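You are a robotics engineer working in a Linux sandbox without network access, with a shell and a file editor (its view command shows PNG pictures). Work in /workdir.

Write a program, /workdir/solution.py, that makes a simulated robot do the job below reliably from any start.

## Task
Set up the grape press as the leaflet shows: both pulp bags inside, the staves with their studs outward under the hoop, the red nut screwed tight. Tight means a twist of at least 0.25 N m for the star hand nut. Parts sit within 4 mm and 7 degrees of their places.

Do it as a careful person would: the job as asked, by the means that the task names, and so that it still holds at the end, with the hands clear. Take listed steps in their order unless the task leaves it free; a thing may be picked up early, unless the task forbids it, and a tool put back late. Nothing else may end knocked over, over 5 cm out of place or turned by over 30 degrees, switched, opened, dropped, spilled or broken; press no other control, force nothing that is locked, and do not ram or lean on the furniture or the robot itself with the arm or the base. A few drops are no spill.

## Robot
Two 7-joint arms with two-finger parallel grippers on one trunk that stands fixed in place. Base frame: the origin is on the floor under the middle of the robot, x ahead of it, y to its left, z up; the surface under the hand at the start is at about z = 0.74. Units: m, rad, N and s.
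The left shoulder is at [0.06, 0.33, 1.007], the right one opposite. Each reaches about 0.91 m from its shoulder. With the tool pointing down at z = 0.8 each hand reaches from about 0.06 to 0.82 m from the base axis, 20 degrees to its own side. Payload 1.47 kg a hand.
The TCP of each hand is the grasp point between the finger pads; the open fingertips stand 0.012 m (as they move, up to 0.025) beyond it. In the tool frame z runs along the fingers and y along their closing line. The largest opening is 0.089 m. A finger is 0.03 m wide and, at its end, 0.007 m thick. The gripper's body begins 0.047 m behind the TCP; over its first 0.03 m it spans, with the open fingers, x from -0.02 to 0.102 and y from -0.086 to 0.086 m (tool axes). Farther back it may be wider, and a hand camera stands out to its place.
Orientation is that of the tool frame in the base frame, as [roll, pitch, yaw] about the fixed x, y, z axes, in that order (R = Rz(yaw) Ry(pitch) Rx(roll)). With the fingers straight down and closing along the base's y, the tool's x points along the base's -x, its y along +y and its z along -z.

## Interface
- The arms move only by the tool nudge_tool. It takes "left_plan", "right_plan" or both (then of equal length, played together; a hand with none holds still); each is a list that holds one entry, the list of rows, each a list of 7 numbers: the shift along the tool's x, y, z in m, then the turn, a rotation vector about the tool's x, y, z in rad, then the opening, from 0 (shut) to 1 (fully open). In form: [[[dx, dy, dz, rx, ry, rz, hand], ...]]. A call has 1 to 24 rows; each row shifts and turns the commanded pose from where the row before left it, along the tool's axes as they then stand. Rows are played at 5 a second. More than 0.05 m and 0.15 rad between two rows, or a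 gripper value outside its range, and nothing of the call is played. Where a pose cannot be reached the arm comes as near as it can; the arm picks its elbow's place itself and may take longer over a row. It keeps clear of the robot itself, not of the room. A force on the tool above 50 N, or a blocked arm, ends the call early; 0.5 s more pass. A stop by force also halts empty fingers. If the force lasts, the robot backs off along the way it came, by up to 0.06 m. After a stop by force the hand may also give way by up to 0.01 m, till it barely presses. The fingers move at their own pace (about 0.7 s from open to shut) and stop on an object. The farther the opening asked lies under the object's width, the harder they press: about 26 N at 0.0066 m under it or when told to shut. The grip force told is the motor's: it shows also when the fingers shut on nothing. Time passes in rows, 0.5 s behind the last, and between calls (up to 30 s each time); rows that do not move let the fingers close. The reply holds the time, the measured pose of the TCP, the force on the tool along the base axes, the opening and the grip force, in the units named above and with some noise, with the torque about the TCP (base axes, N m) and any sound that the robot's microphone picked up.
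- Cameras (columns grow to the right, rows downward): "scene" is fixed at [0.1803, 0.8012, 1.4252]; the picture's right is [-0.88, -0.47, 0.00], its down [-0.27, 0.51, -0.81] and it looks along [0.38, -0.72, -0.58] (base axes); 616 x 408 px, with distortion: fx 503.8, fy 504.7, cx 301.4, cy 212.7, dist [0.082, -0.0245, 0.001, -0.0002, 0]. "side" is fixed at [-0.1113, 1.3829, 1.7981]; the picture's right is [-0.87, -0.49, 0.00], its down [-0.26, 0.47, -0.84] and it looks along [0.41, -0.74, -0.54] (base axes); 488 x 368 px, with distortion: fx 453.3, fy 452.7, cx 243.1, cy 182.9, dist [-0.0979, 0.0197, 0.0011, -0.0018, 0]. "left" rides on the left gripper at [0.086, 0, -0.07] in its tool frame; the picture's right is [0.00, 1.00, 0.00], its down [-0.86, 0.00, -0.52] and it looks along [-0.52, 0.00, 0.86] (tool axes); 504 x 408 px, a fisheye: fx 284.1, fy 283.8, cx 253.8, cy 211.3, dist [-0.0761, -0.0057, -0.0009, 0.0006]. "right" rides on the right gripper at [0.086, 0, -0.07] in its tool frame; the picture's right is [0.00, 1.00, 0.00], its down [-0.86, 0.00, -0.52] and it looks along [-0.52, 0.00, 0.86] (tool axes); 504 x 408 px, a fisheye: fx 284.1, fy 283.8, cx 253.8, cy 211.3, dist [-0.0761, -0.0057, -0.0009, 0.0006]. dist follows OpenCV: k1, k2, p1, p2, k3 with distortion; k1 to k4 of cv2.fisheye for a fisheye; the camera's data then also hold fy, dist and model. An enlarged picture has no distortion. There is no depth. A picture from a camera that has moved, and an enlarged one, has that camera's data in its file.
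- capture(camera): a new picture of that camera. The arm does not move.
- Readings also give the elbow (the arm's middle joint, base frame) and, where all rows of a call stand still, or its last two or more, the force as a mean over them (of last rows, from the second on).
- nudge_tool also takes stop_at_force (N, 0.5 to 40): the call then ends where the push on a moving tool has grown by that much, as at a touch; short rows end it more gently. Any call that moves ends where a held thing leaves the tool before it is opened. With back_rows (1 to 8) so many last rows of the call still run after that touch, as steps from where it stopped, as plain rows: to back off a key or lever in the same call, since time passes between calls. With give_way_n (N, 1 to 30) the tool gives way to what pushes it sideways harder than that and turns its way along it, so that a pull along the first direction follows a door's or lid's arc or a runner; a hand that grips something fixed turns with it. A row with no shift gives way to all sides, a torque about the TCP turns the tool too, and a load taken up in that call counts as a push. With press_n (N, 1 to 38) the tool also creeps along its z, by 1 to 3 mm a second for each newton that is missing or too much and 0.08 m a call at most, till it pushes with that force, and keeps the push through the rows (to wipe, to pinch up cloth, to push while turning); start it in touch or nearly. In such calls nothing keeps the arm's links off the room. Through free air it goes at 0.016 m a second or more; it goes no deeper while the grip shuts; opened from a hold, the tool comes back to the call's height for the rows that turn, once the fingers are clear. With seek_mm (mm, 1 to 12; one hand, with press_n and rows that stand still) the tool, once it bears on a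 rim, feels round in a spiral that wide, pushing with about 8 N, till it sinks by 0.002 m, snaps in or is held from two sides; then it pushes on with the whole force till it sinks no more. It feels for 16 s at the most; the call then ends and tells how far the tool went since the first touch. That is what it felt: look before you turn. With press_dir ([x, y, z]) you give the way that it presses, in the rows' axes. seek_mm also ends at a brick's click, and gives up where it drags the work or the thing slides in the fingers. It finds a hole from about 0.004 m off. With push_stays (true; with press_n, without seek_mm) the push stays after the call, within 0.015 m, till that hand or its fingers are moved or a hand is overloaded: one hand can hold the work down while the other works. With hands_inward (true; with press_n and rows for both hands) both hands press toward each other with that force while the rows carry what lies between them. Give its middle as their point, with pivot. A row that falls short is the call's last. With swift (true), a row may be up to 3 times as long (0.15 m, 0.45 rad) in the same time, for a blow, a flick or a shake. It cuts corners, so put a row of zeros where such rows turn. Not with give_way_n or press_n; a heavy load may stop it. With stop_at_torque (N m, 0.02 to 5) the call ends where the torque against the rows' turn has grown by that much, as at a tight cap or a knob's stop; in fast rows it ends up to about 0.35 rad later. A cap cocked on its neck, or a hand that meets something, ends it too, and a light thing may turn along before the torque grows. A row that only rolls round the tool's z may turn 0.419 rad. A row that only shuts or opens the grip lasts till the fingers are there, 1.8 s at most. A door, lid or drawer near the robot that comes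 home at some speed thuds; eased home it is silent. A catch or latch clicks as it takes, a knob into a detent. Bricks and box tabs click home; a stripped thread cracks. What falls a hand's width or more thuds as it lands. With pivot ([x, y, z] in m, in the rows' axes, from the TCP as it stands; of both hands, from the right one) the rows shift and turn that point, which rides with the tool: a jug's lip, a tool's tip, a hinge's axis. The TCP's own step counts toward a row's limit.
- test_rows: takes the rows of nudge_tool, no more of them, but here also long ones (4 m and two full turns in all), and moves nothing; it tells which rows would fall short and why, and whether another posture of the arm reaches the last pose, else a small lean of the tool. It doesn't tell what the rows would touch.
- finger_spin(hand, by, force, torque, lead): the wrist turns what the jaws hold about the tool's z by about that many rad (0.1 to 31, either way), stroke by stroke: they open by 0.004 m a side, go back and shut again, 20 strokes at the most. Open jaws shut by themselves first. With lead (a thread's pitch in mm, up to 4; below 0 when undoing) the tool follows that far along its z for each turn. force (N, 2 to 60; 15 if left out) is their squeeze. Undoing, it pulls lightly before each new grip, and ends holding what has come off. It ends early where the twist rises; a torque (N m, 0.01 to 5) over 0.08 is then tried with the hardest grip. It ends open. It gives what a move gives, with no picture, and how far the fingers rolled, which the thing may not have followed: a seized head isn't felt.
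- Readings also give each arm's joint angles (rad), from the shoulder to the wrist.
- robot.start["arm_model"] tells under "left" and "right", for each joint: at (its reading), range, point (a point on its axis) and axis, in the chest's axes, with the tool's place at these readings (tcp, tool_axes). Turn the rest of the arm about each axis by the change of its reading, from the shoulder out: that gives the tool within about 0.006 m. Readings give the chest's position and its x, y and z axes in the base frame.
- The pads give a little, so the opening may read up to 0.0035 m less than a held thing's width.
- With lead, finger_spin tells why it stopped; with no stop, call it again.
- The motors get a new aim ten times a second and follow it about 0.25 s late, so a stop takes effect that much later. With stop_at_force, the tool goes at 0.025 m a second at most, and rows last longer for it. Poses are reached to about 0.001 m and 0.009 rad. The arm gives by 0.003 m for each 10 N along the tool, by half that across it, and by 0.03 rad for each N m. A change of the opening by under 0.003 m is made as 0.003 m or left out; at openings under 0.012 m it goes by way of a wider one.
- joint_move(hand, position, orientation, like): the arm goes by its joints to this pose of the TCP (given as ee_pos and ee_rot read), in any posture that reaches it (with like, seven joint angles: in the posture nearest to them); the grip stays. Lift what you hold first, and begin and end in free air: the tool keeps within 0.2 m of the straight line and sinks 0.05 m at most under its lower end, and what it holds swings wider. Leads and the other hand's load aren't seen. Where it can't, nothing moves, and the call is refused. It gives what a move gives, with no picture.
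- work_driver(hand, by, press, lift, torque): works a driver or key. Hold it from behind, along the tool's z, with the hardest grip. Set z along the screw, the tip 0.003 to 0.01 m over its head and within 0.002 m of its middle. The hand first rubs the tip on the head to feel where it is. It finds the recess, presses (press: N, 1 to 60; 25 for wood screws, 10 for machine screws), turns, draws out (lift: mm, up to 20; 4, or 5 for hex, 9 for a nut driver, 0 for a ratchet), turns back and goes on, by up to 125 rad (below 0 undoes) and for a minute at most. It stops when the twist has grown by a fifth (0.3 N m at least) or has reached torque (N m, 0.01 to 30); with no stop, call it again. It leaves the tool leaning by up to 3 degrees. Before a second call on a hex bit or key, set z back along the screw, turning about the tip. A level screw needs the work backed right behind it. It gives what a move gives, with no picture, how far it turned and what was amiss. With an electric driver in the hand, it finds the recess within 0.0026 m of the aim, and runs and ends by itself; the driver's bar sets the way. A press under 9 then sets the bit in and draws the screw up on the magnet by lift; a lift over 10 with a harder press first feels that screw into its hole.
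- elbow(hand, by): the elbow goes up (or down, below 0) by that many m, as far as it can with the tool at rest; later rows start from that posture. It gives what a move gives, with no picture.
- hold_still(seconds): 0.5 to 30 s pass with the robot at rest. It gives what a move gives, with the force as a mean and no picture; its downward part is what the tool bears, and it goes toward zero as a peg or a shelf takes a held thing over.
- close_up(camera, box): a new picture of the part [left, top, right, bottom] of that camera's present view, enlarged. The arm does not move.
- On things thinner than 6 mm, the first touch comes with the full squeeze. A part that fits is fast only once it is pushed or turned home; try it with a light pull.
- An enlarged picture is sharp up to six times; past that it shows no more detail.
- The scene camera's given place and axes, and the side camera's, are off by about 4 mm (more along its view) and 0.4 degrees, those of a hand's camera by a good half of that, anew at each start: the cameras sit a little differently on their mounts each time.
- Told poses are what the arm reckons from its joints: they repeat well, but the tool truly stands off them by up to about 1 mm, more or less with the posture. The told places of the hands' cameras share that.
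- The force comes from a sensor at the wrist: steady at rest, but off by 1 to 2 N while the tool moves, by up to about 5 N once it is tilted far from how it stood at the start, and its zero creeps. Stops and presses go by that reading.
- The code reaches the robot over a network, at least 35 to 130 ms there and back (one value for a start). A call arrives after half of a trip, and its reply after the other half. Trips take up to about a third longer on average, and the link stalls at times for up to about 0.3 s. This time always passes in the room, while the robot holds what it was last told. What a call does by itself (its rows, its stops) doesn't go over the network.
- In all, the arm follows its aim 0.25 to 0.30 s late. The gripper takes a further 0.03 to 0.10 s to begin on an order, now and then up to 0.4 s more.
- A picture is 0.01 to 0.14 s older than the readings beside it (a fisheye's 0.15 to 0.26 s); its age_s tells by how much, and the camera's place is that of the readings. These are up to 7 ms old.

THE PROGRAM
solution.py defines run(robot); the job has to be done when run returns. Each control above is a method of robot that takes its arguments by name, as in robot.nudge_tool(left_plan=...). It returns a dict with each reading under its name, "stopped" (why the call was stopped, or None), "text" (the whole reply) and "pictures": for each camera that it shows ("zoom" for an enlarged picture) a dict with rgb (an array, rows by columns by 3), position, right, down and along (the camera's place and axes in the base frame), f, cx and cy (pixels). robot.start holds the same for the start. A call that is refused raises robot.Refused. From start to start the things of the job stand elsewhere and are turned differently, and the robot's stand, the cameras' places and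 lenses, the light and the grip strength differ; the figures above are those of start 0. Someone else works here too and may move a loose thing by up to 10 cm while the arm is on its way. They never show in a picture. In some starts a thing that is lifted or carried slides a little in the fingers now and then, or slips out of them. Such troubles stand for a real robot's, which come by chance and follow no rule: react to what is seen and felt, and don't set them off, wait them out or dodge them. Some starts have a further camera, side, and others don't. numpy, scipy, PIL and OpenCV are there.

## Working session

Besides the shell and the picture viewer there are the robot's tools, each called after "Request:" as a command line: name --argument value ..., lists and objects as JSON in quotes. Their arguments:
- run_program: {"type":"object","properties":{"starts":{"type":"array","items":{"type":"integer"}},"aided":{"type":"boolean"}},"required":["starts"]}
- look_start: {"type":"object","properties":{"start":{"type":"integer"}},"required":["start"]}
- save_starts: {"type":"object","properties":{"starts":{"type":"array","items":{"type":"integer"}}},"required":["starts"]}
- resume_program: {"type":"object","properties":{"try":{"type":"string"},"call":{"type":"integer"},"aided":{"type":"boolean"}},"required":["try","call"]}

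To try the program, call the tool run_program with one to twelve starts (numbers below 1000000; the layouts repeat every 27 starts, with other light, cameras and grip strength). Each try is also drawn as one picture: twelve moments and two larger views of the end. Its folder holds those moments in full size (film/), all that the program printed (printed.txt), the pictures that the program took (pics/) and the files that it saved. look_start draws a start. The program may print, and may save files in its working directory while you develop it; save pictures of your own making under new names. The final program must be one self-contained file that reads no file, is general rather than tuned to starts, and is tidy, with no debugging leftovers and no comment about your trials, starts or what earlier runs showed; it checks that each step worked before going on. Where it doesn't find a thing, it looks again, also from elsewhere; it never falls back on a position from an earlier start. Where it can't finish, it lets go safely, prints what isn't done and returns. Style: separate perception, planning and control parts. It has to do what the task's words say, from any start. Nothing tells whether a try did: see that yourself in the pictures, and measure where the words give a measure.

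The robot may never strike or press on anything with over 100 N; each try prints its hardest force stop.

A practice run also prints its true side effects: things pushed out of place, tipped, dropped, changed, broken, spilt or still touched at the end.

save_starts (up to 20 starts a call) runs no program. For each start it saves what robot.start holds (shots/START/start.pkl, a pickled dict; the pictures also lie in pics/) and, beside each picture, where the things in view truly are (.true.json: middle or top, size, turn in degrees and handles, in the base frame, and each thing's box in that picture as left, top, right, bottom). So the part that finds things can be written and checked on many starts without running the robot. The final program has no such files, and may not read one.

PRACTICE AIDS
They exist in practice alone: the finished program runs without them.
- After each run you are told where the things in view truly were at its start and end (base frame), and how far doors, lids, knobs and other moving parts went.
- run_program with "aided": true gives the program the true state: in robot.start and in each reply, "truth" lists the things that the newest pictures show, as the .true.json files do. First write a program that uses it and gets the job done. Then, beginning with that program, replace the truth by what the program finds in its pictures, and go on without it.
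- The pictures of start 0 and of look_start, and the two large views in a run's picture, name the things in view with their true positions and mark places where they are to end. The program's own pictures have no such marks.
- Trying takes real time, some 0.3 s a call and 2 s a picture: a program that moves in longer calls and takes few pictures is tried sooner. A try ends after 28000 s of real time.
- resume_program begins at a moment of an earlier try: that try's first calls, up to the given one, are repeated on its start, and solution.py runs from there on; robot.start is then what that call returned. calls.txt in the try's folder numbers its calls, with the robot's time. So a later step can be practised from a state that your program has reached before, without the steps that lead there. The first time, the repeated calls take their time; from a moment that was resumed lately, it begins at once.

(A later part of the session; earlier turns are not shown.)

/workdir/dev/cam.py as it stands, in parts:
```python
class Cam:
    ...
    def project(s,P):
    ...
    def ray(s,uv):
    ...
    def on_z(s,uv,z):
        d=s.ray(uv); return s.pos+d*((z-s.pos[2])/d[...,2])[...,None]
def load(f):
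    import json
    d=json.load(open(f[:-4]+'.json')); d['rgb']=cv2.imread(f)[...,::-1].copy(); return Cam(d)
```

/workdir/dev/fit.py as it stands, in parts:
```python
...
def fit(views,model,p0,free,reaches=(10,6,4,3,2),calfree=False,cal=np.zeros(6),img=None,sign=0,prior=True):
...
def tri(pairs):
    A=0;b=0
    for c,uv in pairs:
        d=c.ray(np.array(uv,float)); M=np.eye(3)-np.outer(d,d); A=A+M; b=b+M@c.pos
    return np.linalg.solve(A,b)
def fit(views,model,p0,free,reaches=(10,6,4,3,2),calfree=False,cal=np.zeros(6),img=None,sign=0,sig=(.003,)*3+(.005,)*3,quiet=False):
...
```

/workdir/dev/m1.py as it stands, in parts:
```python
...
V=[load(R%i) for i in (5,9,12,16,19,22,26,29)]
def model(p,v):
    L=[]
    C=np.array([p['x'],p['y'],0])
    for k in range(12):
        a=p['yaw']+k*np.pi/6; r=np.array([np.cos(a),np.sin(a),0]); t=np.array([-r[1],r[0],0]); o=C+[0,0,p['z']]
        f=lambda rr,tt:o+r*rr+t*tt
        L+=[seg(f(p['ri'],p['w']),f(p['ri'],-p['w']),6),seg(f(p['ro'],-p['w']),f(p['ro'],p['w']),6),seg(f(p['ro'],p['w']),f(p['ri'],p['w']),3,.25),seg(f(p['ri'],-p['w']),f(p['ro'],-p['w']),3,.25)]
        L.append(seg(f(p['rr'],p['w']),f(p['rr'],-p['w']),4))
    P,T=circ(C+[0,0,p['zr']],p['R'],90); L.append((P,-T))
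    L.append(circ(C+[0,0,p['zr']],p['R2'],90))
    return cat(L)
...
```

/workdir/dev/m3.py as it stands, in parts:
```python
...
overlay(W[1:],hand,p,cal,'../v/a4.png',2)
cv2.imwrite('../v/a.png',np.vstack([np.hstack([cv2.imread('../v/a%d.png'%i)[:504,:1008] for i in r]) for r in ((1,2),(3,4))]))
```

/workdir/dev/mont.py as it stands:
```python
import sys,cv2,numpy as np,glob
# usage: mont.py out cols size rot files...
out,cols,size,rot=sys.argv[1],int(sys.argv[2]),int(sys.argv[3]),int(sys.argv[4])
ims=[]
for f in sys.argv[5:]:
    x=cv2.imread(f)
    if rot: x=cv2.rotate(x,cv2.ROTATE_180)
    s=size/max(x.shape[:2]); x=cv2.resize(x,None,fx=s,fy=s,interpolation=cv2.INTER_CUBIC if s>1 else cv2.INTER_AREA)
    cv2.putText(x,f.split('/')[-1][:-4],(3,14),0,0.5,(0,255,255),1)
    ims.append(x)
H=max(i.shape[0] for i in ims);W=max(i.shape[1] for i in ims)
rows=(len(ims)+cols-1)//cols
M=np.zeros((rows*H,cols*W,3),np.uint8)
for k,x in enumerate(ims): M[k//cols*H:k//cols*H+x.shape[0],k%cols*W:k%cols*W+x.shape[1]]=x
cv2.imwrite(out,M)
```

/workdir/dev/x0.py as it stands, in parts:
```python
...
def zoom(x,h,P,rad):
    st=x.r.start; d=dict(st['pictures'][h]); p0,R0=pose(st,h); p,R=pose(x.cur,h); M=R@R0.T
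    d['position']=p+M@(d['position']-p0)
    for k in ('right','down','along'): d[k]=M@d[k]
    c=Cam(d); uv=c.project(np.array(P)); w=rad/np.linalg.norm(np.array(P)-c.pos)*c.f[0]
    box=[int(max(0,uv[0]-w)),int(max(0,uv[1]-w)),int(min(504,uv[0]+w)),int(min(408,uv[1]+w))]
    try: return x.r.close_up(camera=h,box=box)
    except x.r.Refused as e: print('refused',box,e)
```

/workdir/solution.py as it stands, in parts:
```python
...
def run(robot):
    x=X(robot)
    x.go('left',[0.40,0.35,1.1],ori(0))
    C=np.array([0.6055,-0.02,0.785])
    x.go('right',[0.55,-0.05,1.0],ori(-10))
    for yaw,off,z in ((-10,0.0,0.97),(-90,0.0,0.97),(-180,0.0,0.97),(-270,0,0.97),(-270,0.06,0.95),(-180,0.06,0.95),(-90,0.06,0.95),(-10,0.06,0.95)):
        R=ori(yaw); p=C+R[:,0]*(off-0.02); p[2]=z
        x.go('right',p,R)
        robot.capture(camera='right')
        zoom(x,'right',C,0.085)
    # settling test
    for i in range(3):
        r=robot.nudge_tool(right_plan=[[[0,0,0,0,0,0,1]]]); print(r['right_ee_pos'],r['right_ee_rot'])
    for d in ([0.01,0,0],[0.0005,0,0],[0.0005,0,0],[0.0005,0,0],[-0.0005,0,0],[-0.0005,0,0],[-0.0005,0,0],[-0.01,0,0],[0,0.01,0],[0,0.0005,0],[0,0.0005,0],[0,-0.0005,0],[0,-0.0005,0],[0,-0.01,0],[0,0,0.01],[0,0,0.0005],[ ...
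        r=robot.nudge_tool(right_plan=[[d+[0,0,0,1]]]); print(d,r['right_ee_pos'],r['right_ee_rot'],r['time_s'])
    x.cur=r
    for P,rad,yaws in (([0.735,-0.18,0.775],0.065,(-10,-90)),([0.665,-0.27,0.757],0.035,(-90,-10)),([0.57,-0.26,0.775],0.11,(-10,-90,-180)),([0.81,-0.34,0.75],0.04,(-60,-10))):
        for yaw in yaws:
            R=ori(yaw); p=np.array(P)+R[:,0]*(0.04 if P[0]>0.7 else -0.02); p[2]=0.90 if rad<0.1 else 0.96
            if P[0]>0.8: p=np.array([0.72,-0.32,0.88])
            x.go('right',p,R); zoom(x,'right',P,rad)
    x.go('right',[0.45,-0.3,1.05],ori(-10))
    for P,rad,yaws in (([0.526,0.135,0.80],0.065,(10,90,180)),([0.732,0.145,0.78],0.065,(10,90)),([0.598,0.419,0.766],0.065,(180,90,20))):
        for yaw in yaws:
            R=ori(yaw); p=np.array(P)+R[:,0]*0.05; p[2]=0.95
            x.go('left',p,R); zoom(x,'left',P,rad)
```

View /workdir/v/a.png

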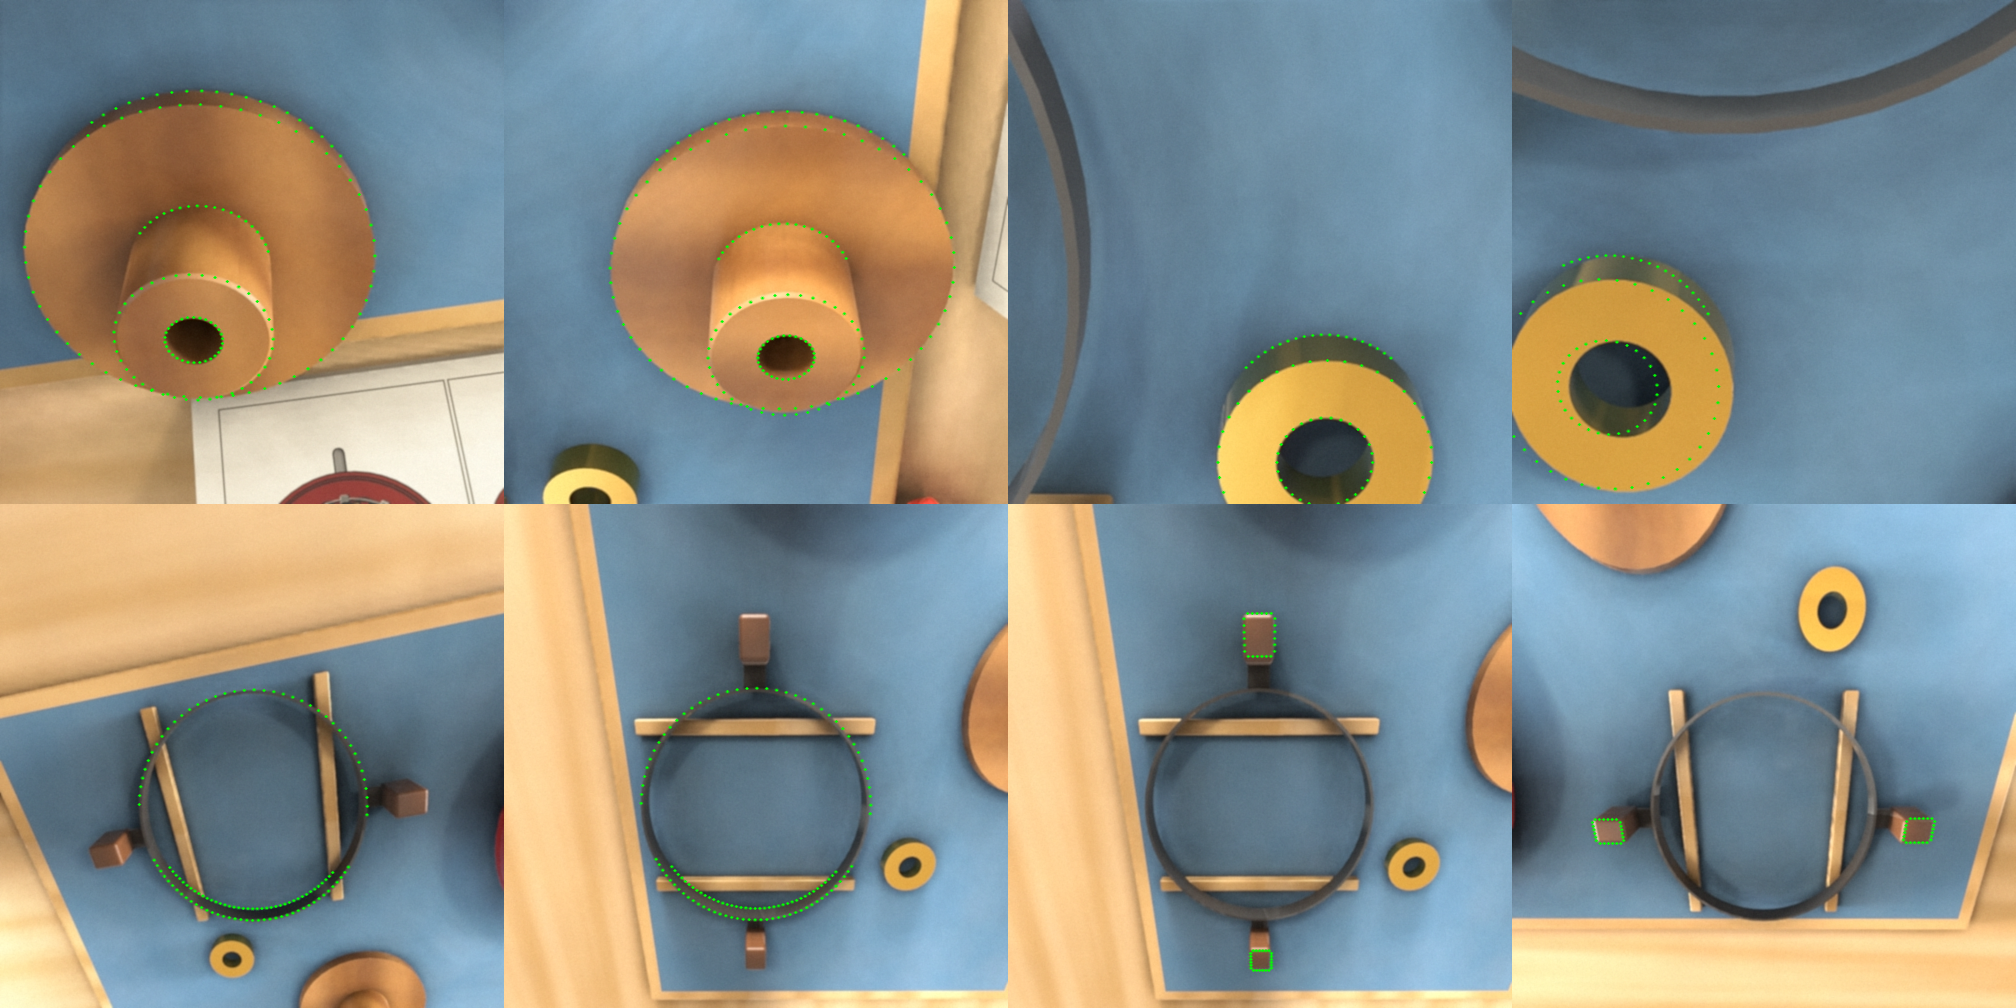

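```bash
cd /workdir/dev; cat > m4.py <<'EOF'
from fit import *
import pickle,json
def rect(c,z,x0=0.25,x1=1.05,y0=-0.7,y1=0.7,s=0.002):
    X,Y=np.meshgrid(np.arange(x1,x0,-s),np.arange(y1,y0,-s),indexing='ij')
    uv=c.project(np.stack([X,Y,0*X+z],-1)).astype(np.float32)
    return cv2.remap(c.rgb[...,::-1].copy(),uv[...,0],uv[...,1],cv2.INTER_LINEAR)
if __name__=='__main__':
  for s in range(27):
    st=pickle.load(open(f'../shots/{s}/start.pkl','rb'))
    print(s,st['left_ee_pos'],np.round(st['left_joint angles'],1),st['right_ee_pos'],np.round(st['right_joint angles'],1),round(st['pictures']['left']['f']),round(st['pictures']['right']['f']),st['left_finger_gap'])
  a=rect(load('../runs/005_start0/pics/016_right.png'),0.752,s=0.001)
  for x in np.arange(0.3,1.05,0.1): cv2.line(a,(0,int(round((1.05-x)*1000))),(1400,int(round((1.05-x)*1000))),(0,255,0),1); cv2.putText(a,'%.1f'%x,(0,int((1.05-x)*1000)),0,.5,(255,255,255))
  for y in np.arange(-0.6,0.7,0.1): cv2.line(a,(int(round((.7-y)*1000)),0),(int(round((.7-y)*1000)),800),(0,255,0),1); cv2.putText(a,'%.1f'%y,(int((.7-y)*1000),790),0,.5,(255,255,255))
  cv2.imwrite('../v/a.png',a)
  # leaflet corners
  A=load('../runs/003_start0/pics/004_right.png'); S=load('../shots/0/pics/000_scene.png')
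  f=lambda x,y:(503-x/1.5,407-y/1.5)
  print('bottom right',tri([(A,f(491,352)),(S,(277,175))]),'top right',tri([(A,f(480,72)),(S,(221,57))]),'bottom left',tri([(A,f(115,341)),(S,(173,250))]),'top left',S.ray(np.array([90.,120])))
  print(A.on_z(np.array([f(491,352),f(115,341)]),0.742))
EOF
python3 m4.py
```

```text
0 [0.4057, 0.2227, 1.102] [ 1.5 -0.7 -0.8  2.  -0.5  1.6 -2.4] [0.4539, -0.0888, 1.0169] [ 0.5 -0.1  0.1  2.   0.   1.2 -2.6] 284 284 0.0888
1 [0.3027, 0.6489, 1.1148] [-0.6 -0.3 -0.3  1.9 -0.1  1.5  2.3] [0.3871, -0.0618, 1.1179] [ 0.7 -0.2  0.   1.8  0.   1.5 -2.5] 284 284 0.0887
2 [0.3383, 0.6183, 1.1062] [-1.  -0.3  0.1  1.9  0.   1.5  2.3] [0.4192, -0.1956, 1.0584] [ 1.4 -0.5 -0.8  2.1 -0.4  1.4 -2.4] 284 284 0.0887
3 [0.4115, 0.2124, 1.0627] [ 1.5 -0.6 -0.8  2.1 -0.5  1.5 -2.4] [0.3776, -0.1032, 1.0982] [ 0.8 -0.3 -0.2  2.  -0.1  1.5 -2.5] 284 284 0.0888
4 [0.4234, 0.1863, 1.0797] [ 1.  -0.4 -0.5  2.  -0.2  1.4 -2.6] [0.4448, -0.1271, 1.0358] [ 0.8 -0.2 -0.3  2.  -0.   1.3 -2.6] 284 284 0.0889
5 [0.4304, 0.171, 1.0675] [ 1.  -0.3 -0.5  2.  -0.2  1.4 -2.6] [0.3758, -0.1099, 1.0712] [ 1.  -0.3 -0.3  2.1 -0.1  1.4 -2.4] 284 284 0.0889
6 [0.4176, 0.1992, 1.034] [ 0.7 -0.3 -0.3  2.2 -0.1  1.3 -2.7] [0.3599, -0.1544, 1.0933] [ 1.  -0.5 -0.4  2.1 -0.2  1.5 -2.4] 284 284 0.0888
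7 [0.3848, 0.2577, 1.1008] [ 0.9 -0.6 -0.5  2.1 -0.2  1.6 -2.7] [0.3897, -0.0392, 1.0729] [ 0.7 -0.1  0.1  1.9  0.   1.4 -2.4] 284 284 0.0887
8 [0.4428, 0.1331, 1.0465] [ 0.9 -0.2 -0.4  2.  -0.1  1.3 -2.6] [0.4325, -0.2706, 1.0153] [ 1.5 -0.8 -1.   2.2 -0.7  1.5 -2.4] 284 284 0.0888
9 [0.2923, 0.6567, 1.0456] [-0.6 -0.3 -0.3  2.1 -0.1  1.3  2.3] [0.3827, -0.0828, 1.0618] [ 0.8 -0.2 -0.1  2.  -0.   1.4 -2.5] 284 284 0.0888
10 [0.4257, 0.1819, 1.0644] [ 0.7 -0.3 -0.3  2.1 -0.1  1.4 -2.7] [0.4305, -0.1702, 1.0709] [ 1.5 -0.4 -0.9  2.  -0.3  1.4 -2.4] 284 284 0.0888
11 [0.4218, 0.1903, 1.0658] [ 0.7 -0.3 -0.3  2.1 -0.1  1.4 -2.7] [0.3696, -0.1292, 1.0949] [ 1.  -0.4 -0.4  2.  -0.1  1.5 -2.4] 284 284 0.0888
12 [0.2925, 0.6561, 1.0378] [-0.5 -0.3 -0.4  2.1 -0.1  1.3  2.3] [0.459, -0.0591, 1.014] [ 0.5  0.   0.1  1.9 -0.   1.2 -2.5] 284 284 0.0888
13 [0.3379, 0.6183, 1.1116] [-1.  -0.3  0.1  1.9  0.   1.5  2.3] [0.3548, -0.1675, 1.1043] [ 1.1 -0.5 -0.4  2.1 -0.2  1.5 -2.4] 284 284 0.0888
14 [0.4007, 0.2314, 1.0953] [ 1.2 -0.6 -0.7  2.1 -0.3  1.5 -2.5] [0.3859, -0.0667, 1.1133] [ 0.6 -0.2  0.   1.8  0.   1.5 -2.5] 284 284 0.0888
15 [0.3985, 0.2345, 1.0642] [ 0.6 -0.5 -0.3  2.2 -0.1  1.4 -2.7] [0.4325, -0.1626, 1.0432] [ 1.4 -0.4 -0.9  2.1 -0.3  1.4 -2.5] 284 284 0.0889
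16 [0.4301, 0.4284, 1.0593] [-1.1 -0.4  0.7  2.1  0.3  1.4  2.6] [0.3878, -0.0528, 1.0957] [ 0.6 -0.2  0.1  1.8  0.   1.5 -2.4] 284 284 0.0889
17 [0.4918, 0.4371, 1.0819] [-1.4 -0.2  1.   1.8  0.2  1.4  2.7] [0.4913, -0.079, 1.0267] [ 0.2  0.1  0.3  1.8 -0.   1.3 -2.6] 284 284 0.0888
18 [0.3637, 0.2872, 1.082] [ 1.1 -0.8 -0.6  2.2 -0.4  1.6 -2.5] [0.3855, -0.0677, 1.0949] [ 0.7 -0.2  0.   1.9  0.   1.5 -2.5] 284 284 0.0888
19 [0.3136, 0.6398, 1.0246] [-0.5 -0.3 -0.3  2.1 -0.1  1.3  2.3] [0.3817, -0.0886, 1.0913] [ 0.8 -0.3 -0.1  2.  -0.   1.4 -2.5] 284 284 0.0888
20 [0.3423, 0.1898, 1.1164] [ 0.9 -0.6 -0.3  2.1 -0.2  1.6 -2.5] [0.4263, -0.1801, 1.0647] [ 1.4 -0.5 -0.8  2.  -0.4  1.4 -2.4] 284 284 0.0888
21 [0.338, 0.6184, 1.0851] [-1.  -0.3  0.1  2.   0.   1.4  2.3] [0.4408, -0.1413, 1.0558] [ 1.5 -0.3 -0.9  2.  -0.2  1.4 -2.5] 284 284 0.0888
22 [0.3973, 0.2381, 1.0625] [ 1.3 -0.7 -0.7  2.2 -0.4  1.5 -2.4] [0.5145, -0.0716, 1.0297] [ 0.1  0.2  0.4  1.7 -0.1  1.3 -2.6] 284 284 0.0887
23 [0.3727, 0.2747, 1.1203] [ 1.1 -0.7 -0.6  2.1 -0.4  1.7 -2.6] [0.3735, -0.1178, 1.0692] [ 1.1 -0.4 -0.4  2.1 -0.1  1.4 -2.4] 284 284 0.0887
24 [0.3415, 0.6155, 1.0203] [-0.9 -0.3  0.1  2.2  0.   1.2  2.3] [0.3673, -0.1371, 1.0813] [ 1.  -0.4 -0.4  2.1 -0.2  1.4 -2.4] 284 284 0.0888
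25 [0.4271, 0.2511, 1.0565] [ 1.2 -0.5 -0.8  2.1 -0.4  1.4 -2.6] [0.4323, -0.1657, 1.0275] [ 1.4 -0.4 -0.9  2.1 -0.3  1.3 -2.4] 284 284 0.0888
26 [0.3382, 0.6189, 1.0312] [-1.  -0.3  0.1  2.1  0.   1.3  2.3] [0.4295, -0.1731, 1.018] [ 1.4 -0.4 -0.9  2.1 -0.3  1.3 -2.4] 284 284 0.0887
bottom right [ 0.80697168 -0.22253655  0.71813312] top right [ 0.941894   -0.21313452  1.00645071] bottom left [0.80350873 0.20175344 0.7471559 ] top left [ 0.72437387 -0.56513149 -0.394853  ]
[[ 0.80787918 -0.2214059   0.742     ]
 [ 0.81430647  0.2096564   0.742     ]]
```

View /workdir/v/a.png

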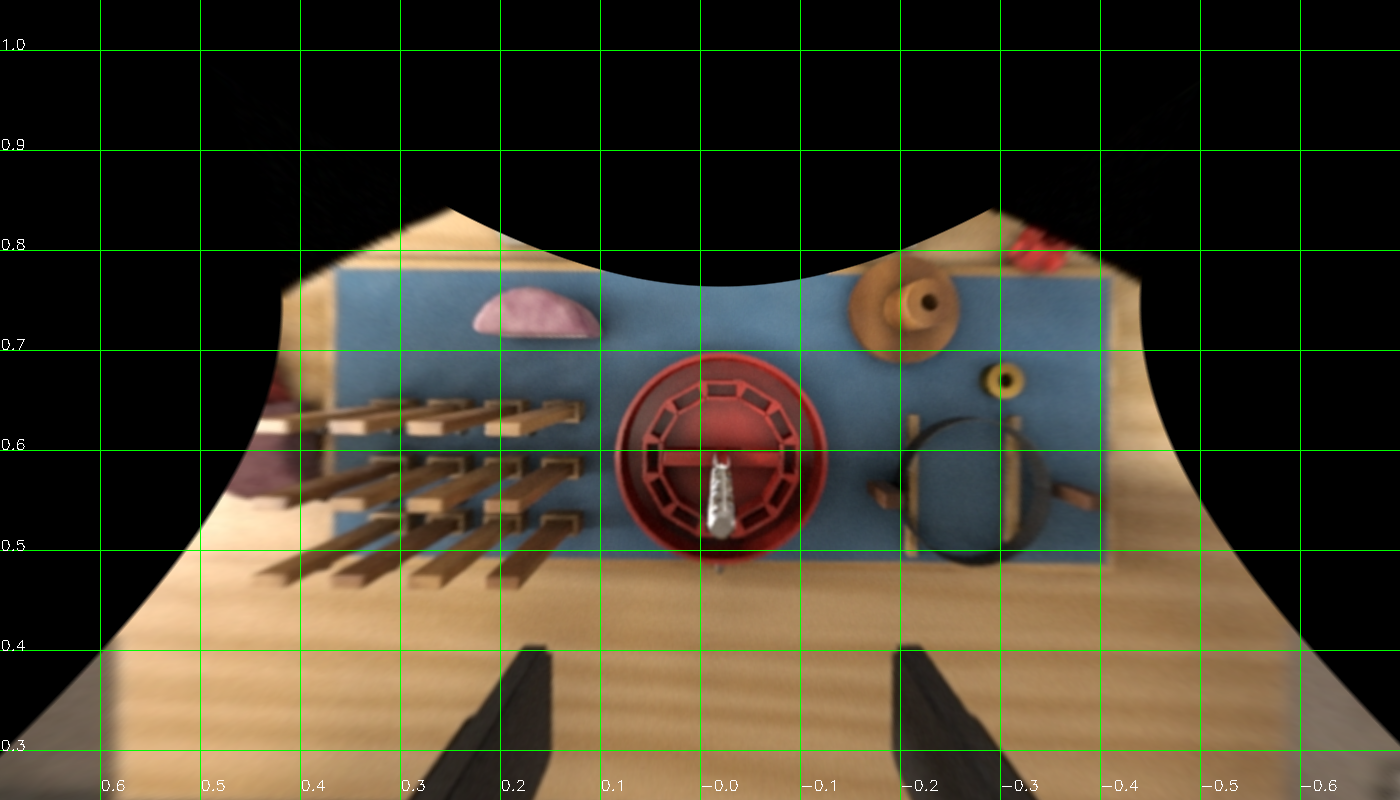

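```bash
cd /workdir
cat > dev/x1.py <<'EOF'
import numpy as np, cv2, time
from scipy.spatial.transform import Rotation as Rot
D=np.diag([-1.,1,-1])
def pose(r,h):
    return np.array(r[h+'_ee_pos']), Rot.from_euler('xyz', r[h+'_ee_rot']).as_matrix()
def ori(yaw=0,pitch=0,roll=0):
    return Rot.from_euler('z',yaw,degrees=True).as_matrix()@Rot.from_euler('y',-pitch,degrees=True).as_matrix()@Rot.from_euler('x',roll,degrees=True).as_matrix()@D
class X:
    def __init__(s,robot):
        s.r=robot; s.cur=robot.start; s.g={h:(1.0 if s.cur[h+'_finger_gap']>0.08 else (0.0 if s.cur[h+'_grip_force']>5 else s.cur[h+'_finger_gap']/0.089)) for h in('left','right')}; s.aim={h:pose(s.cur,h) for h in s.g}
    def jm(s,h,p,R,like):
        s.cur=s.r.joint_move(hand=h,position=list(map(float,p)),orientation=list(map(float,Rot.from_matrix(R).as_euler('xyz'))),like=like); s.aim[h]=(np.array(p,float),R)
        print('jm',s.cur[h+'_joint angles'],s.cur['time_s'])
    def go(s,h,p,R=None,g=None,step=0.045,still=1,say=True,**kw):
        p=np.array(p,float)
        if g is not None: s.g[h]=g
        p0,R0=s.aim[h]
        if R is None: R=R0
        n=int(max(np.linalg.norm(p-p0)/step, Rot.from_matrix(R0.T@R).magnitude()/0.14))+1
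        rv=Rot.from_matrix(R0.T@R).as_rotvec()/n
        rows=[];Rc=R0
        for i in range(n):
            rows.append([float(v) for v in list(Rc.T@(p-p0)/n)+list(rv)+[s.g[h]]]); Rc=Rc@Rot.from_rotvec(rv).as_matrix()
        rows+=[[0]*6+[s.g[h]]]*still
        for k in range(0,len(rows),24):
            s.cur=s.r.nudge_tool(**{h+'_plan':[rows[k:k+24]]},**kw)
            if s.cur['stopped']: break
        p1,R1=pose(s.cur,h)
        s.aim[h]=(p1,R1) if s.cur['stopped'] or np.linalg.norm(p1-p)>0.004 else (p,R)
        if say: print(h[0],p.round(4),'e',((p1-p)*1000).round(1),'re',round(Rot.from_matrix(R1.T@R).magnitude(),3),s.cur['stopped'],'F',s.cur[h+'_force'],'gap',s.cur[h+'_finger_gap'],s.cur[h+'_grip_force'],'t',s.cur['time_s'])
        return s.cur
    def extra(s):
        print('   ',[l for l in s.cur['text'].split('\n') if not l.startswith(('left_','right_','chest','time_s'))])
def zoom(x,h,P,rad):
    st=x.r.start; d=dict(CAM[h]); p,R=pose(x.cur,h)
    d['position']=p+R@np.array([0.086,0,-0.07]); d['right']=R[:,1]; d['down']=R@np.array([-0.8554,0,-0.5179]); d['along']=R@np.array([-0.5179,0,0.8554])
    c=Cam(d); uv=c.project(np.array(P)); w=rad/np.linalg.norm(np.array(P)-c.pos)*c.f[0]
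    box=[int(max(0,uv[0]-w)),int(max(0,uv[1]-w)),int(min(504,uv[0]+w)),int(min(408,uv[1]+w))]
    try: return x.r.close_up(camera=h,box=box)
    except x.r.Refused as e: print('refused',box,e)
CAM={h:dict(f=284.1,cx=253.8,cy=211.3,fy=283.8,dist=[-0.0761,-0.0057,-0.0009,0.0006],model='fisheye') for h in('left','right')}
EOF
cat dev/x1.py dev/cam.py > solution.py; cat >> solution.py <<'EOF'
def run(robot):
    x=X(robot)
    x.jm('left',[0.42,0.25,1.05],ori(90),[0.2,0,0,2,0,1.4,-1.3])
    # gripper photos by the right camera
    x.go('right',[0.42,-0.10,1.05],ori(-90))
    x.go('right',[0.42,-0.02,1.05],ori(-90,0)@Rot.from_euler('y',-50,degrees=True).as_matrix())
    for yaw,g in ((90,1.0),(90,0.45),(90,0.12),(180,0.12)):
        x.go('left',[0.42,0.25,1.05],ori(yaw),g,still=4)
        zoom(x,'right',[0.42,0.25,1.11],0.12)
    x.go('right',[0.42,-0.25,1.05],ori(-90))
    # settle test against pictures
    C=np.array([0.605,-0.0205,0.79])
    x.go('left',[0.60,0.0,0.97],ori(180),still=3)
    for d in ([0,0,0],[.0004,0,0],[.0008,0,0],[.0012,0,0],[.0012,.0004,0],[.0012,.0008,0],[.0012,.0012,0],[0,0,0]):
        x.go('left',np.array([0.60,0.0,0.97])+d,still=2); zoom(x,'left',C,0.075)
    # stave
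    x.go('left',[0.53,0.135,0.93],ori(90),0.3)
    x.go('left',[0.53,0.135,0.856])
    x.go('left',[0.53,0.135,0.856],g=0.0,still=3)
    x.go('left',[0.53,0.135,0.97],still=2)
    robot.capture(camera='left'); zoom(x,'left',[0.53,0.135,0.91],0.06)
    S=C+0.0605*np.array([np.cos(np.pi/3),np.sin(np.pi/3),0])
    x.go('left',[0.58,0.1,1.02],ori(210))
    x.go('left',[S[0],S[1],1.0],ori(330))
    x.go('left',[S[0],S[1],0.902],still=2); zoom(x,'left',S,0.04)
    x.go('left',[S[0],S[1],0.87],stop_at_force=4,still=0); x.extra()
    x.go('left',x.aim['left'][0],still=2); zoom(x,'left',S,0.04)
    robot.close_up(camera='scene',box=[230,100,390,260])
EOF
```

```text
(no output)
```

Request:
run_program --starts '[0]'

```text
start 0: the program ran to its end; ended at 52 s after 43 calls; force stops 0; side effects: must stave is still touched; picture: runs/007_start0/film.png
truly, at the start (base frame, m): grape press pan middle [0.595, -0.02, 0.831], turned -90.0 degrees; grape pulp bag middle [0.598, 0.419, 0.766], turned -168.0 degrees; grape pulp bag middle [0.732, 0.145, 0.779], turned -90.0 degrees; press stave middle [0.526, 0.3, 0.799], turned -90.0 degrees; press stave middle [0.526, 0.245, 0.799], turned -90.0 degrees; press stave middle [0.526, 0.19, 0.799], turned -90.0 degrees; press stave middle [0.526, 0.135, 0.799], turned -90.0 degrees; press stave middle [0.581, 0.3, 0.799], turned -90.0 degrees; press stave middle [0.581, 0.245, 0.799], turned -90.0 degrees; press stave middle [0.581, 0.19, 0.799], turned -90.0 degrees; press stave middle [0.581, 0.135, 0.799], turned -90.0 degrees; press stave middle [0.636, 0.3, 0.799], turned -90.0 degrees; press stave middle [0.636, 0.245, 0.799], turned -90.0 degrees; press stave middle [0.636, 0.19, 0.799],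 turned -90.0 degrees; press stave middle [0.636, 0.135, 0.799], turned -90.0 degrees; press hoop middle [0.57, -0.26, 0.778], turned -90.0 degrees
truly, at the end (base frame, m): grape press pan middle [0.595, -0.02, 0.831], turned -90.0 degrees; grape pulp bag middle [0.598, 0.419, 0.766], turned -168.0 degrees; grape pulp bag middle [0.732, 0.145, 0.779], turned -90.0 degrees; press stave middle [0.526, 0.3, 0.799], turned -90.0 degrees; press stave middle [0.526, 0.245, 0.799], turned -90.0 degrees; press stave middle [0.526, 0.19, 0.799], turned -90.0 degrees; press stave middle [0.636, 0.038, 0.841], turned 150.0 degrees; press stave middle [0.581, 0.3, 0.799], turned -90.0 degrees; press stave middle [0.581, 0.245, 0.799], turned -90.0 degrees; press stave middle [0.581, 0.19, 0.799], turned -90.0 degrees; press stave middle [0.581, 0.135, 0.799], turned -90.0 degrees; press stave middle [0.636, 0.3, 0.799], turned -90.0 degrees; press stave middle [0.636, 0.245, 0.799], turned -90.0 degrees; press stave middle [0.636, 0.19, 0.799], turned -90.0 degrees; press stave middle [0.636, 0.135, 0.799], turned -90.0 degrees; press hoop middle [0.57, -0.26, 0.778], turned -90.0 degrees
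  0.   0.1] re 0.004 None F [0.0, 0.2, 0.0] gap 0.0106 0.0 t 13.4
refused [62, 1799, 441, 408] 1799 is not a number from 0 to 408
l [0.42 0.25 1.05] e [ 0.5  0.1 -0.1] re 0.7 None F [0.0, -0.1, 0.1] gap 0.0106 0.1 t 15.8
refused [62, 1799, 441, 408] 1799 is not a number from 0 to 408
r [ 0.42 -0.25  1.05] e [-0.1 -1.5 -3.1] re 0.018 None F [0.2, 0.3, 0.2] gap 0.0888 0.1 t 18.1
l [0.6  0.   0.97] e [-202.   -57.2   -0.6] re 0.696 None F [0.0, 0.4, -0.1] gap 0.0106 0.0 t 20.9
l [0.6  0.   0.97] e [0.1 1.  0.9] re 0.001 None F [-0.1, 0.2, -0.1] gap 0.0106 0.1 t 23.0
l [0.6004 0.     0.97  ] e [0.1 0.1 1.1] re 0.001 None F [-0.2, 0.0, 0.1] gap 0.0106 0.1 t 24.3
l [0.6008 0.     0.97  ] e [0.7 0.4 0.9] re 0.001 None F [-0.3, 0.1, 0.0] gap 0.0106 0.0 t 25.8
l [0.6012 0.     0.97  ] e [0.3 0.4 1. ] re 0.001 None F [-0.1, 0.3, -0.1] gap 0.0106 0.0 t 27.1
l [6.012e-01 4.000e-04 9.700e-01] e [0.3 0.  1. ] re 0.001 None F [-0.1, 0.2, -0.1] gap 0.0106 0.0 t 28.5
l [6.012e-01 8.000e-04 9.700e-01] e [0.7 0.9 1. ] re 0.001 None F [0.1, 0.2, 0.1] gap 0.0106 0.1 t 29.8
l [0.6012 0.0012 0.97  ] e [0.7 0.6 1. ] re 0.001 None F [-0.2, 0.1, 0.2] gap 0.0106 0.1 t 31.2
l [0.6  0.   0.97] e [0.2 0.7 1.2] re 0.001 None F [0.1, 0.2, 0.0] gap 0.0106 0.1 t 32.5
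l [0.53  0.135 0.93 ] e [0.  0.4 1. ] re 0.007 None F [0.2, 0.1, -0.1] gap 0.0264 0.1 t 34.9
l [0.53  0.135 0.856] e [0.2 0.4 0.4] re 0.004 None F [0.4, 0.3, 0.1] gap 0.0264 0.0 t 36.1
l [0.53  0.135 0.856] e [0.4 0.6 0.5] re 0.004 None F [0.1, 0.1, -0.1] gap 0.0099 25.7 t 37.8
l [0.53  0.135 0.97 ] e [0.  0.8 1.7] re 0.004 None F [0.0, -0.1, -0.2] gap 0.0099 25.8 t 39.4
l [0.58 0.1  1.02] e [0.6 0.3 0.8] re 0.003 None F [0.0, 0.3, -0.3] gap 0.0099 25.7 t 43.4
l [0.6352 0.0319 1.    ] e [0.2 0.2 0.6] re 0.006 None F [-0.2, -0.1, -0.2] gap 0.0099 25.9 t 47.3
l [0.6352 0.0319 0.902 ] e [0.  0.7 0.7] re 0.006 None F [0.0, -0.1, 0.0] gap 0.0099 25.5 t 48.9
l [0.6352 0.0319 0.87  ] e [ 0.2  0.7 28.5] re 0.006 stopped in row 1 (left hand): the force on the tool changed by as much as was asked; the commanded pose now lies on the row's line, as far along as the tool got F [-0.1, 0.0, 0.4] gap 0.0099 26.3 t 50.2
    ["left joints allow a turn about the tool's z of: [6.283, 0.0]", "stopped in row 1 (left hand): the force on the tool changed by as much as was asked; the commanded pose now lies on the row's line, as far along as the tool got"]
l [0.6355 0.0326 0.8985] e [0.1 0.  0. ] re 0.002 None F [0.1, 0.0, 0.2] gap 0.0099 26.3 t 51.4
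```

```bash
cd /workdir; d=$(ls -d runs/* | tail -1); cat $d/printed.txt | cut -c1-200; ls $d/pics/*.png | xargs -n1 basename | tr '\n' ' '
```

```text
jm [0.234, -0.374, -0.01, 2.171, -0.007, 1.344, -1.344] 2.2
r [ 0.42 -0.1   1.05] e [-0.3  0.2  0.7] re 0.004 None F [0.2, 0.2, 0.1] gap 0.0888 0.0 t 5.5
r [ 0.42 -0.02  1.05] e [-0.2 -1.1  0.1] re 0.018 None F [-0.2, 0.2, 0.3] gap 0.0888 0.2 t 7.7
l [0.42 0.25 1.05] e [-0.1  0.   0.1] re 0.004 None F [-0.1, 0.1, 0.1] gap 0.0888 0.0 t 9.4
refused [62, 1802, 441, 408] 1802 is not a number from 0 to 408
l [0.42 0.25 1.05] e [-0.1  0.   0.1] re 0.004 None F [0.1, 0.0, 0.1] gap 0.0403 0.1 t 11.5
refused [62, 1799, 441, 408] 1799 is not a number from 0 to 408
l [0.42 0.25 1.05] e [-0.1  0.   0.1] re 0.004 None F [0.0, 0.2, 0.0] gap 0.0106 0.0 t 13.4
refused [62, 1799, 441, 408] 1799 is not a number from 0 to 408
l [0.42 0.25 1.05] e [ 0.5  0.1 -0.1] re 0.7 None F [0.0, -0.1, 0.1] gap 0.0106 0.1 t 15.8
refused [62, 1799, 441, 408] 1799 is not a number from 0 to 408
r [ 0.42 -0.25  1.05] e [-0.1 -1.5 -3.1] re 0.018 None F [0.2, 0.3, 0.2] gap 0.0888 0.1 t 18.1
l [0.6  0.   0.97] e [-202.   -57.2   -0.6] re 0.696 None F [0.0, 0.4, -0.1] gap 0.0106 0.0 t 20.9
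l [0.6  0.   0.97] e [0.1 1.  0.9] re 0.001 None F [-0.1, 0.2, -0.1] gap 0.0106 0.1 t 23.0
l [0.6004 0.     0.97  ] e [0.1 0.1 1.1] re 0.001 None F [-0.2, 0.0, 0.1] gap 0.0106 0.1 t 24.3
l [0.6008 0.     0.97  ] e [0.7 0.4 0.9] re 0.001 None F [-0.3, 0.1, 0.0] gap 0.0106 0.0 t 25.8
l [0.6012 0.     0.97  ] e [0.3 0.4 1. ] re 0.001 None F [-0.1, 0.3, -0.1] gap 0.0106 0.0 t 27.1
l [6.012e-01 4.000e-04 9.700e-01] e [0.3 0.  1. ] re 0.001 None F [-0.1, 0.2, -0.1] gap 0.0106 0.0 t 28.5
l [6.012e-01 8.000e-04 9.700e-01] e [0.7 0.9 1. ] re 0.001 None F [0.1, 0.2, 0.1] gap 0.0106 0.1 t 29.8
l [0.6012 0.0012 0.97  ] e [0.7 0.6 1. ] re 0.001 None F [-0.2, 0.1, 0.2] gap 0.0106 0.1 t 31.2
l [0.6  0.   0.97] e [0.2 0.7 1.2] re 0.001 None F [0.1, 0.2, 0.0] gap 0.0106 0.1 t 32.5
l [0.53  0.135 0.93 ] e [0.  0.4 1. ] re 0.007 None F [0.2, 0.1, -0.1] gap 0.0264 0.1 t 34.9
l [0.53  0.135 0.856] e [0.2 0.4 0.4] re 0.004 None F [0.4, 0.3, 0.1] gap 0.0264 0.0 t 36.1
l [0.53  0.135 0.856] e [0.4 0.6 0.5] re 0.004 None F [0.1, 0.1, -0.1] gap 0.0099 25.7 t 37.8
l [0.53  0.135 0.97 ] e [0.  0.8 1.7] re 0.004 None F [0.0, -0.1, -0.2] gap 0.0099 25.8 t 39.4
l [0.58 0.1  1.02] e [0.6 0.3 0.8] re 0.003 None F [0.0, 0.3, -0.3] gap 0.0099 25.7 t 43.4
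l [0.6352 0.0319 1.    ] e [0.2 0.2 0.6] re 0.006 None F [-0.2, -0.1, -0.2] gap 0.0099 25.9 t 47.3
l [0.6352 0.0319 0.902 ] e [0.  0.7 0.7] re 0.006 None F [0.0, -0.1, 0.0] gap 0.0099 25.5 t 48.9
l [0.6352 0.0319 0.87  ] e [ 0.2  0.7 28.5] re 0.006 stopped in row 1 (left hand): the force on the tool changed by as much as was asked; the commanded pose now lies on the row's line, as far along as
    ["left joints allow a turn about the tool's z of: [6.283, 0.0]", "stopped in row 1 (left hand): the force on the tool changed by as much as was asked; the commanded pose now lies on the row's line
l [0.6355 0.0326 0.8985] e [0.1 0.  0. ] re 0.002 None F [0.1, 0.0, 0.2] gap 0.0099 26.3 t 51.4
000_left.png 000_right.png 000_scene.png 000_side.png 014_zoom.png 017_zoom.png 019_zoom.png 021_zoom.png 023_zoom.png 026_zoom.png 028_zoom.png 030_zoom.png 036_left.png 037_zoom.png 043_zoom.png 046_zoom.png 047_zoom.png 
```

```bash
cd /workdir; d=runs/007_start0/pics; python3 dev/mont.py v/a.png 3 600 0 $d/036_left.png $d/037_zoom.png $d/043_zoom.png $d/046_zoom.png $d/047_zoom.png $d/017_zoom.png; cd dev; cat > m5.py <<'EOF'
from fit import *
src=open('m1.py').read(); exec(src[src.index('def model'):src.index('p=dict')])
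V=[load('/workdir/runs/007_start0/pics/%03d_zoom.png'%i) for i in (17,19,21,23,26,28,30)]
p=dict(x=.606,y=-.0205,yaw=0,z=.792,ri=.0549,ro=.0657,w=.013,rr=.069,zr=.792,R=.0935,R2=.089)
def m2(p,v):
    q=dict(p); q['zr']=p['z']; return model(q,v)
p,_=fit(V,m2,p,['x','y','z','yaw'],reaches=(12,8,6,4,2,2),img=red,sign=-1)
for v in V: print(v.pos,end=' '); fit([v],m2,p,['x','y','z','yaw'],reaches=(3,2,2),img=red,sign=-1)
EOF
python3 m5.py
```

```text
med res 0.546 n 2276 {'x': 0.60788, 'y': -0.02023, 'z': 0.79466, 'yaw': -0.00351} cal [0. 0. 0. 0. 0. 0.]
[ 0.6655 -0.055   1.0417] med res 0.407 n 318 {'x': 0.60774, 'y': -0.02029, 'z': 0.79489, 'yaw': -0.00312} cal [0. 0. 0. 0. 0. 0.]
[ 0.6667 -0.0545  1.0415] med res 0.442 n 330 {'x': 0.60803, 'y': -0.02021, 'z': 0.79454, 'yaw': -0.00353} cal [0. 0. 0. 0. 0. 0.]
[ 0.6667 -0.0545  1.0415] med res 0.44 n 329 {'x': 0.60806, 'y': -0.02021, 'z': 0.79449, 'yaw': -0.00356} cal [0. 0. 0. 0. 0. 0.]
[ 0.6667 -0.0545  1.0415] med res 0.415 n 327 {'x': 0.60805, 'y': -0.02023, 'z': 0.79451, 'yaw': -0.00357} cal [0. 0. 0. 0. 0. 0.]
[ 0.6668 -0.0531  1.042 ] med res 0.416 n 323 {'x': 0.60774, 'y': -0.02025, 'z': 0.79496, 'yaw': -0.0031} cal [0. 0. 0. 0. 0. 0.]
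[ 0.6669 -0.0531  1.0419] med res 0.42 n 319 {'x': 0.6078, 'y': -0.02025, 'z': 0.79486, 'yaw': -0.00326} cal [0. 0. 0. 0. 0. 0.]
[ 0.6652 -0.0539  1.0415] med res 0.456 n 319 {'x': 0.60793, 'y': -0.02012, 'z': 0.79444, 'yaw': -0.00353} cal [0. 0. 0. 0. 0. 0.]
```

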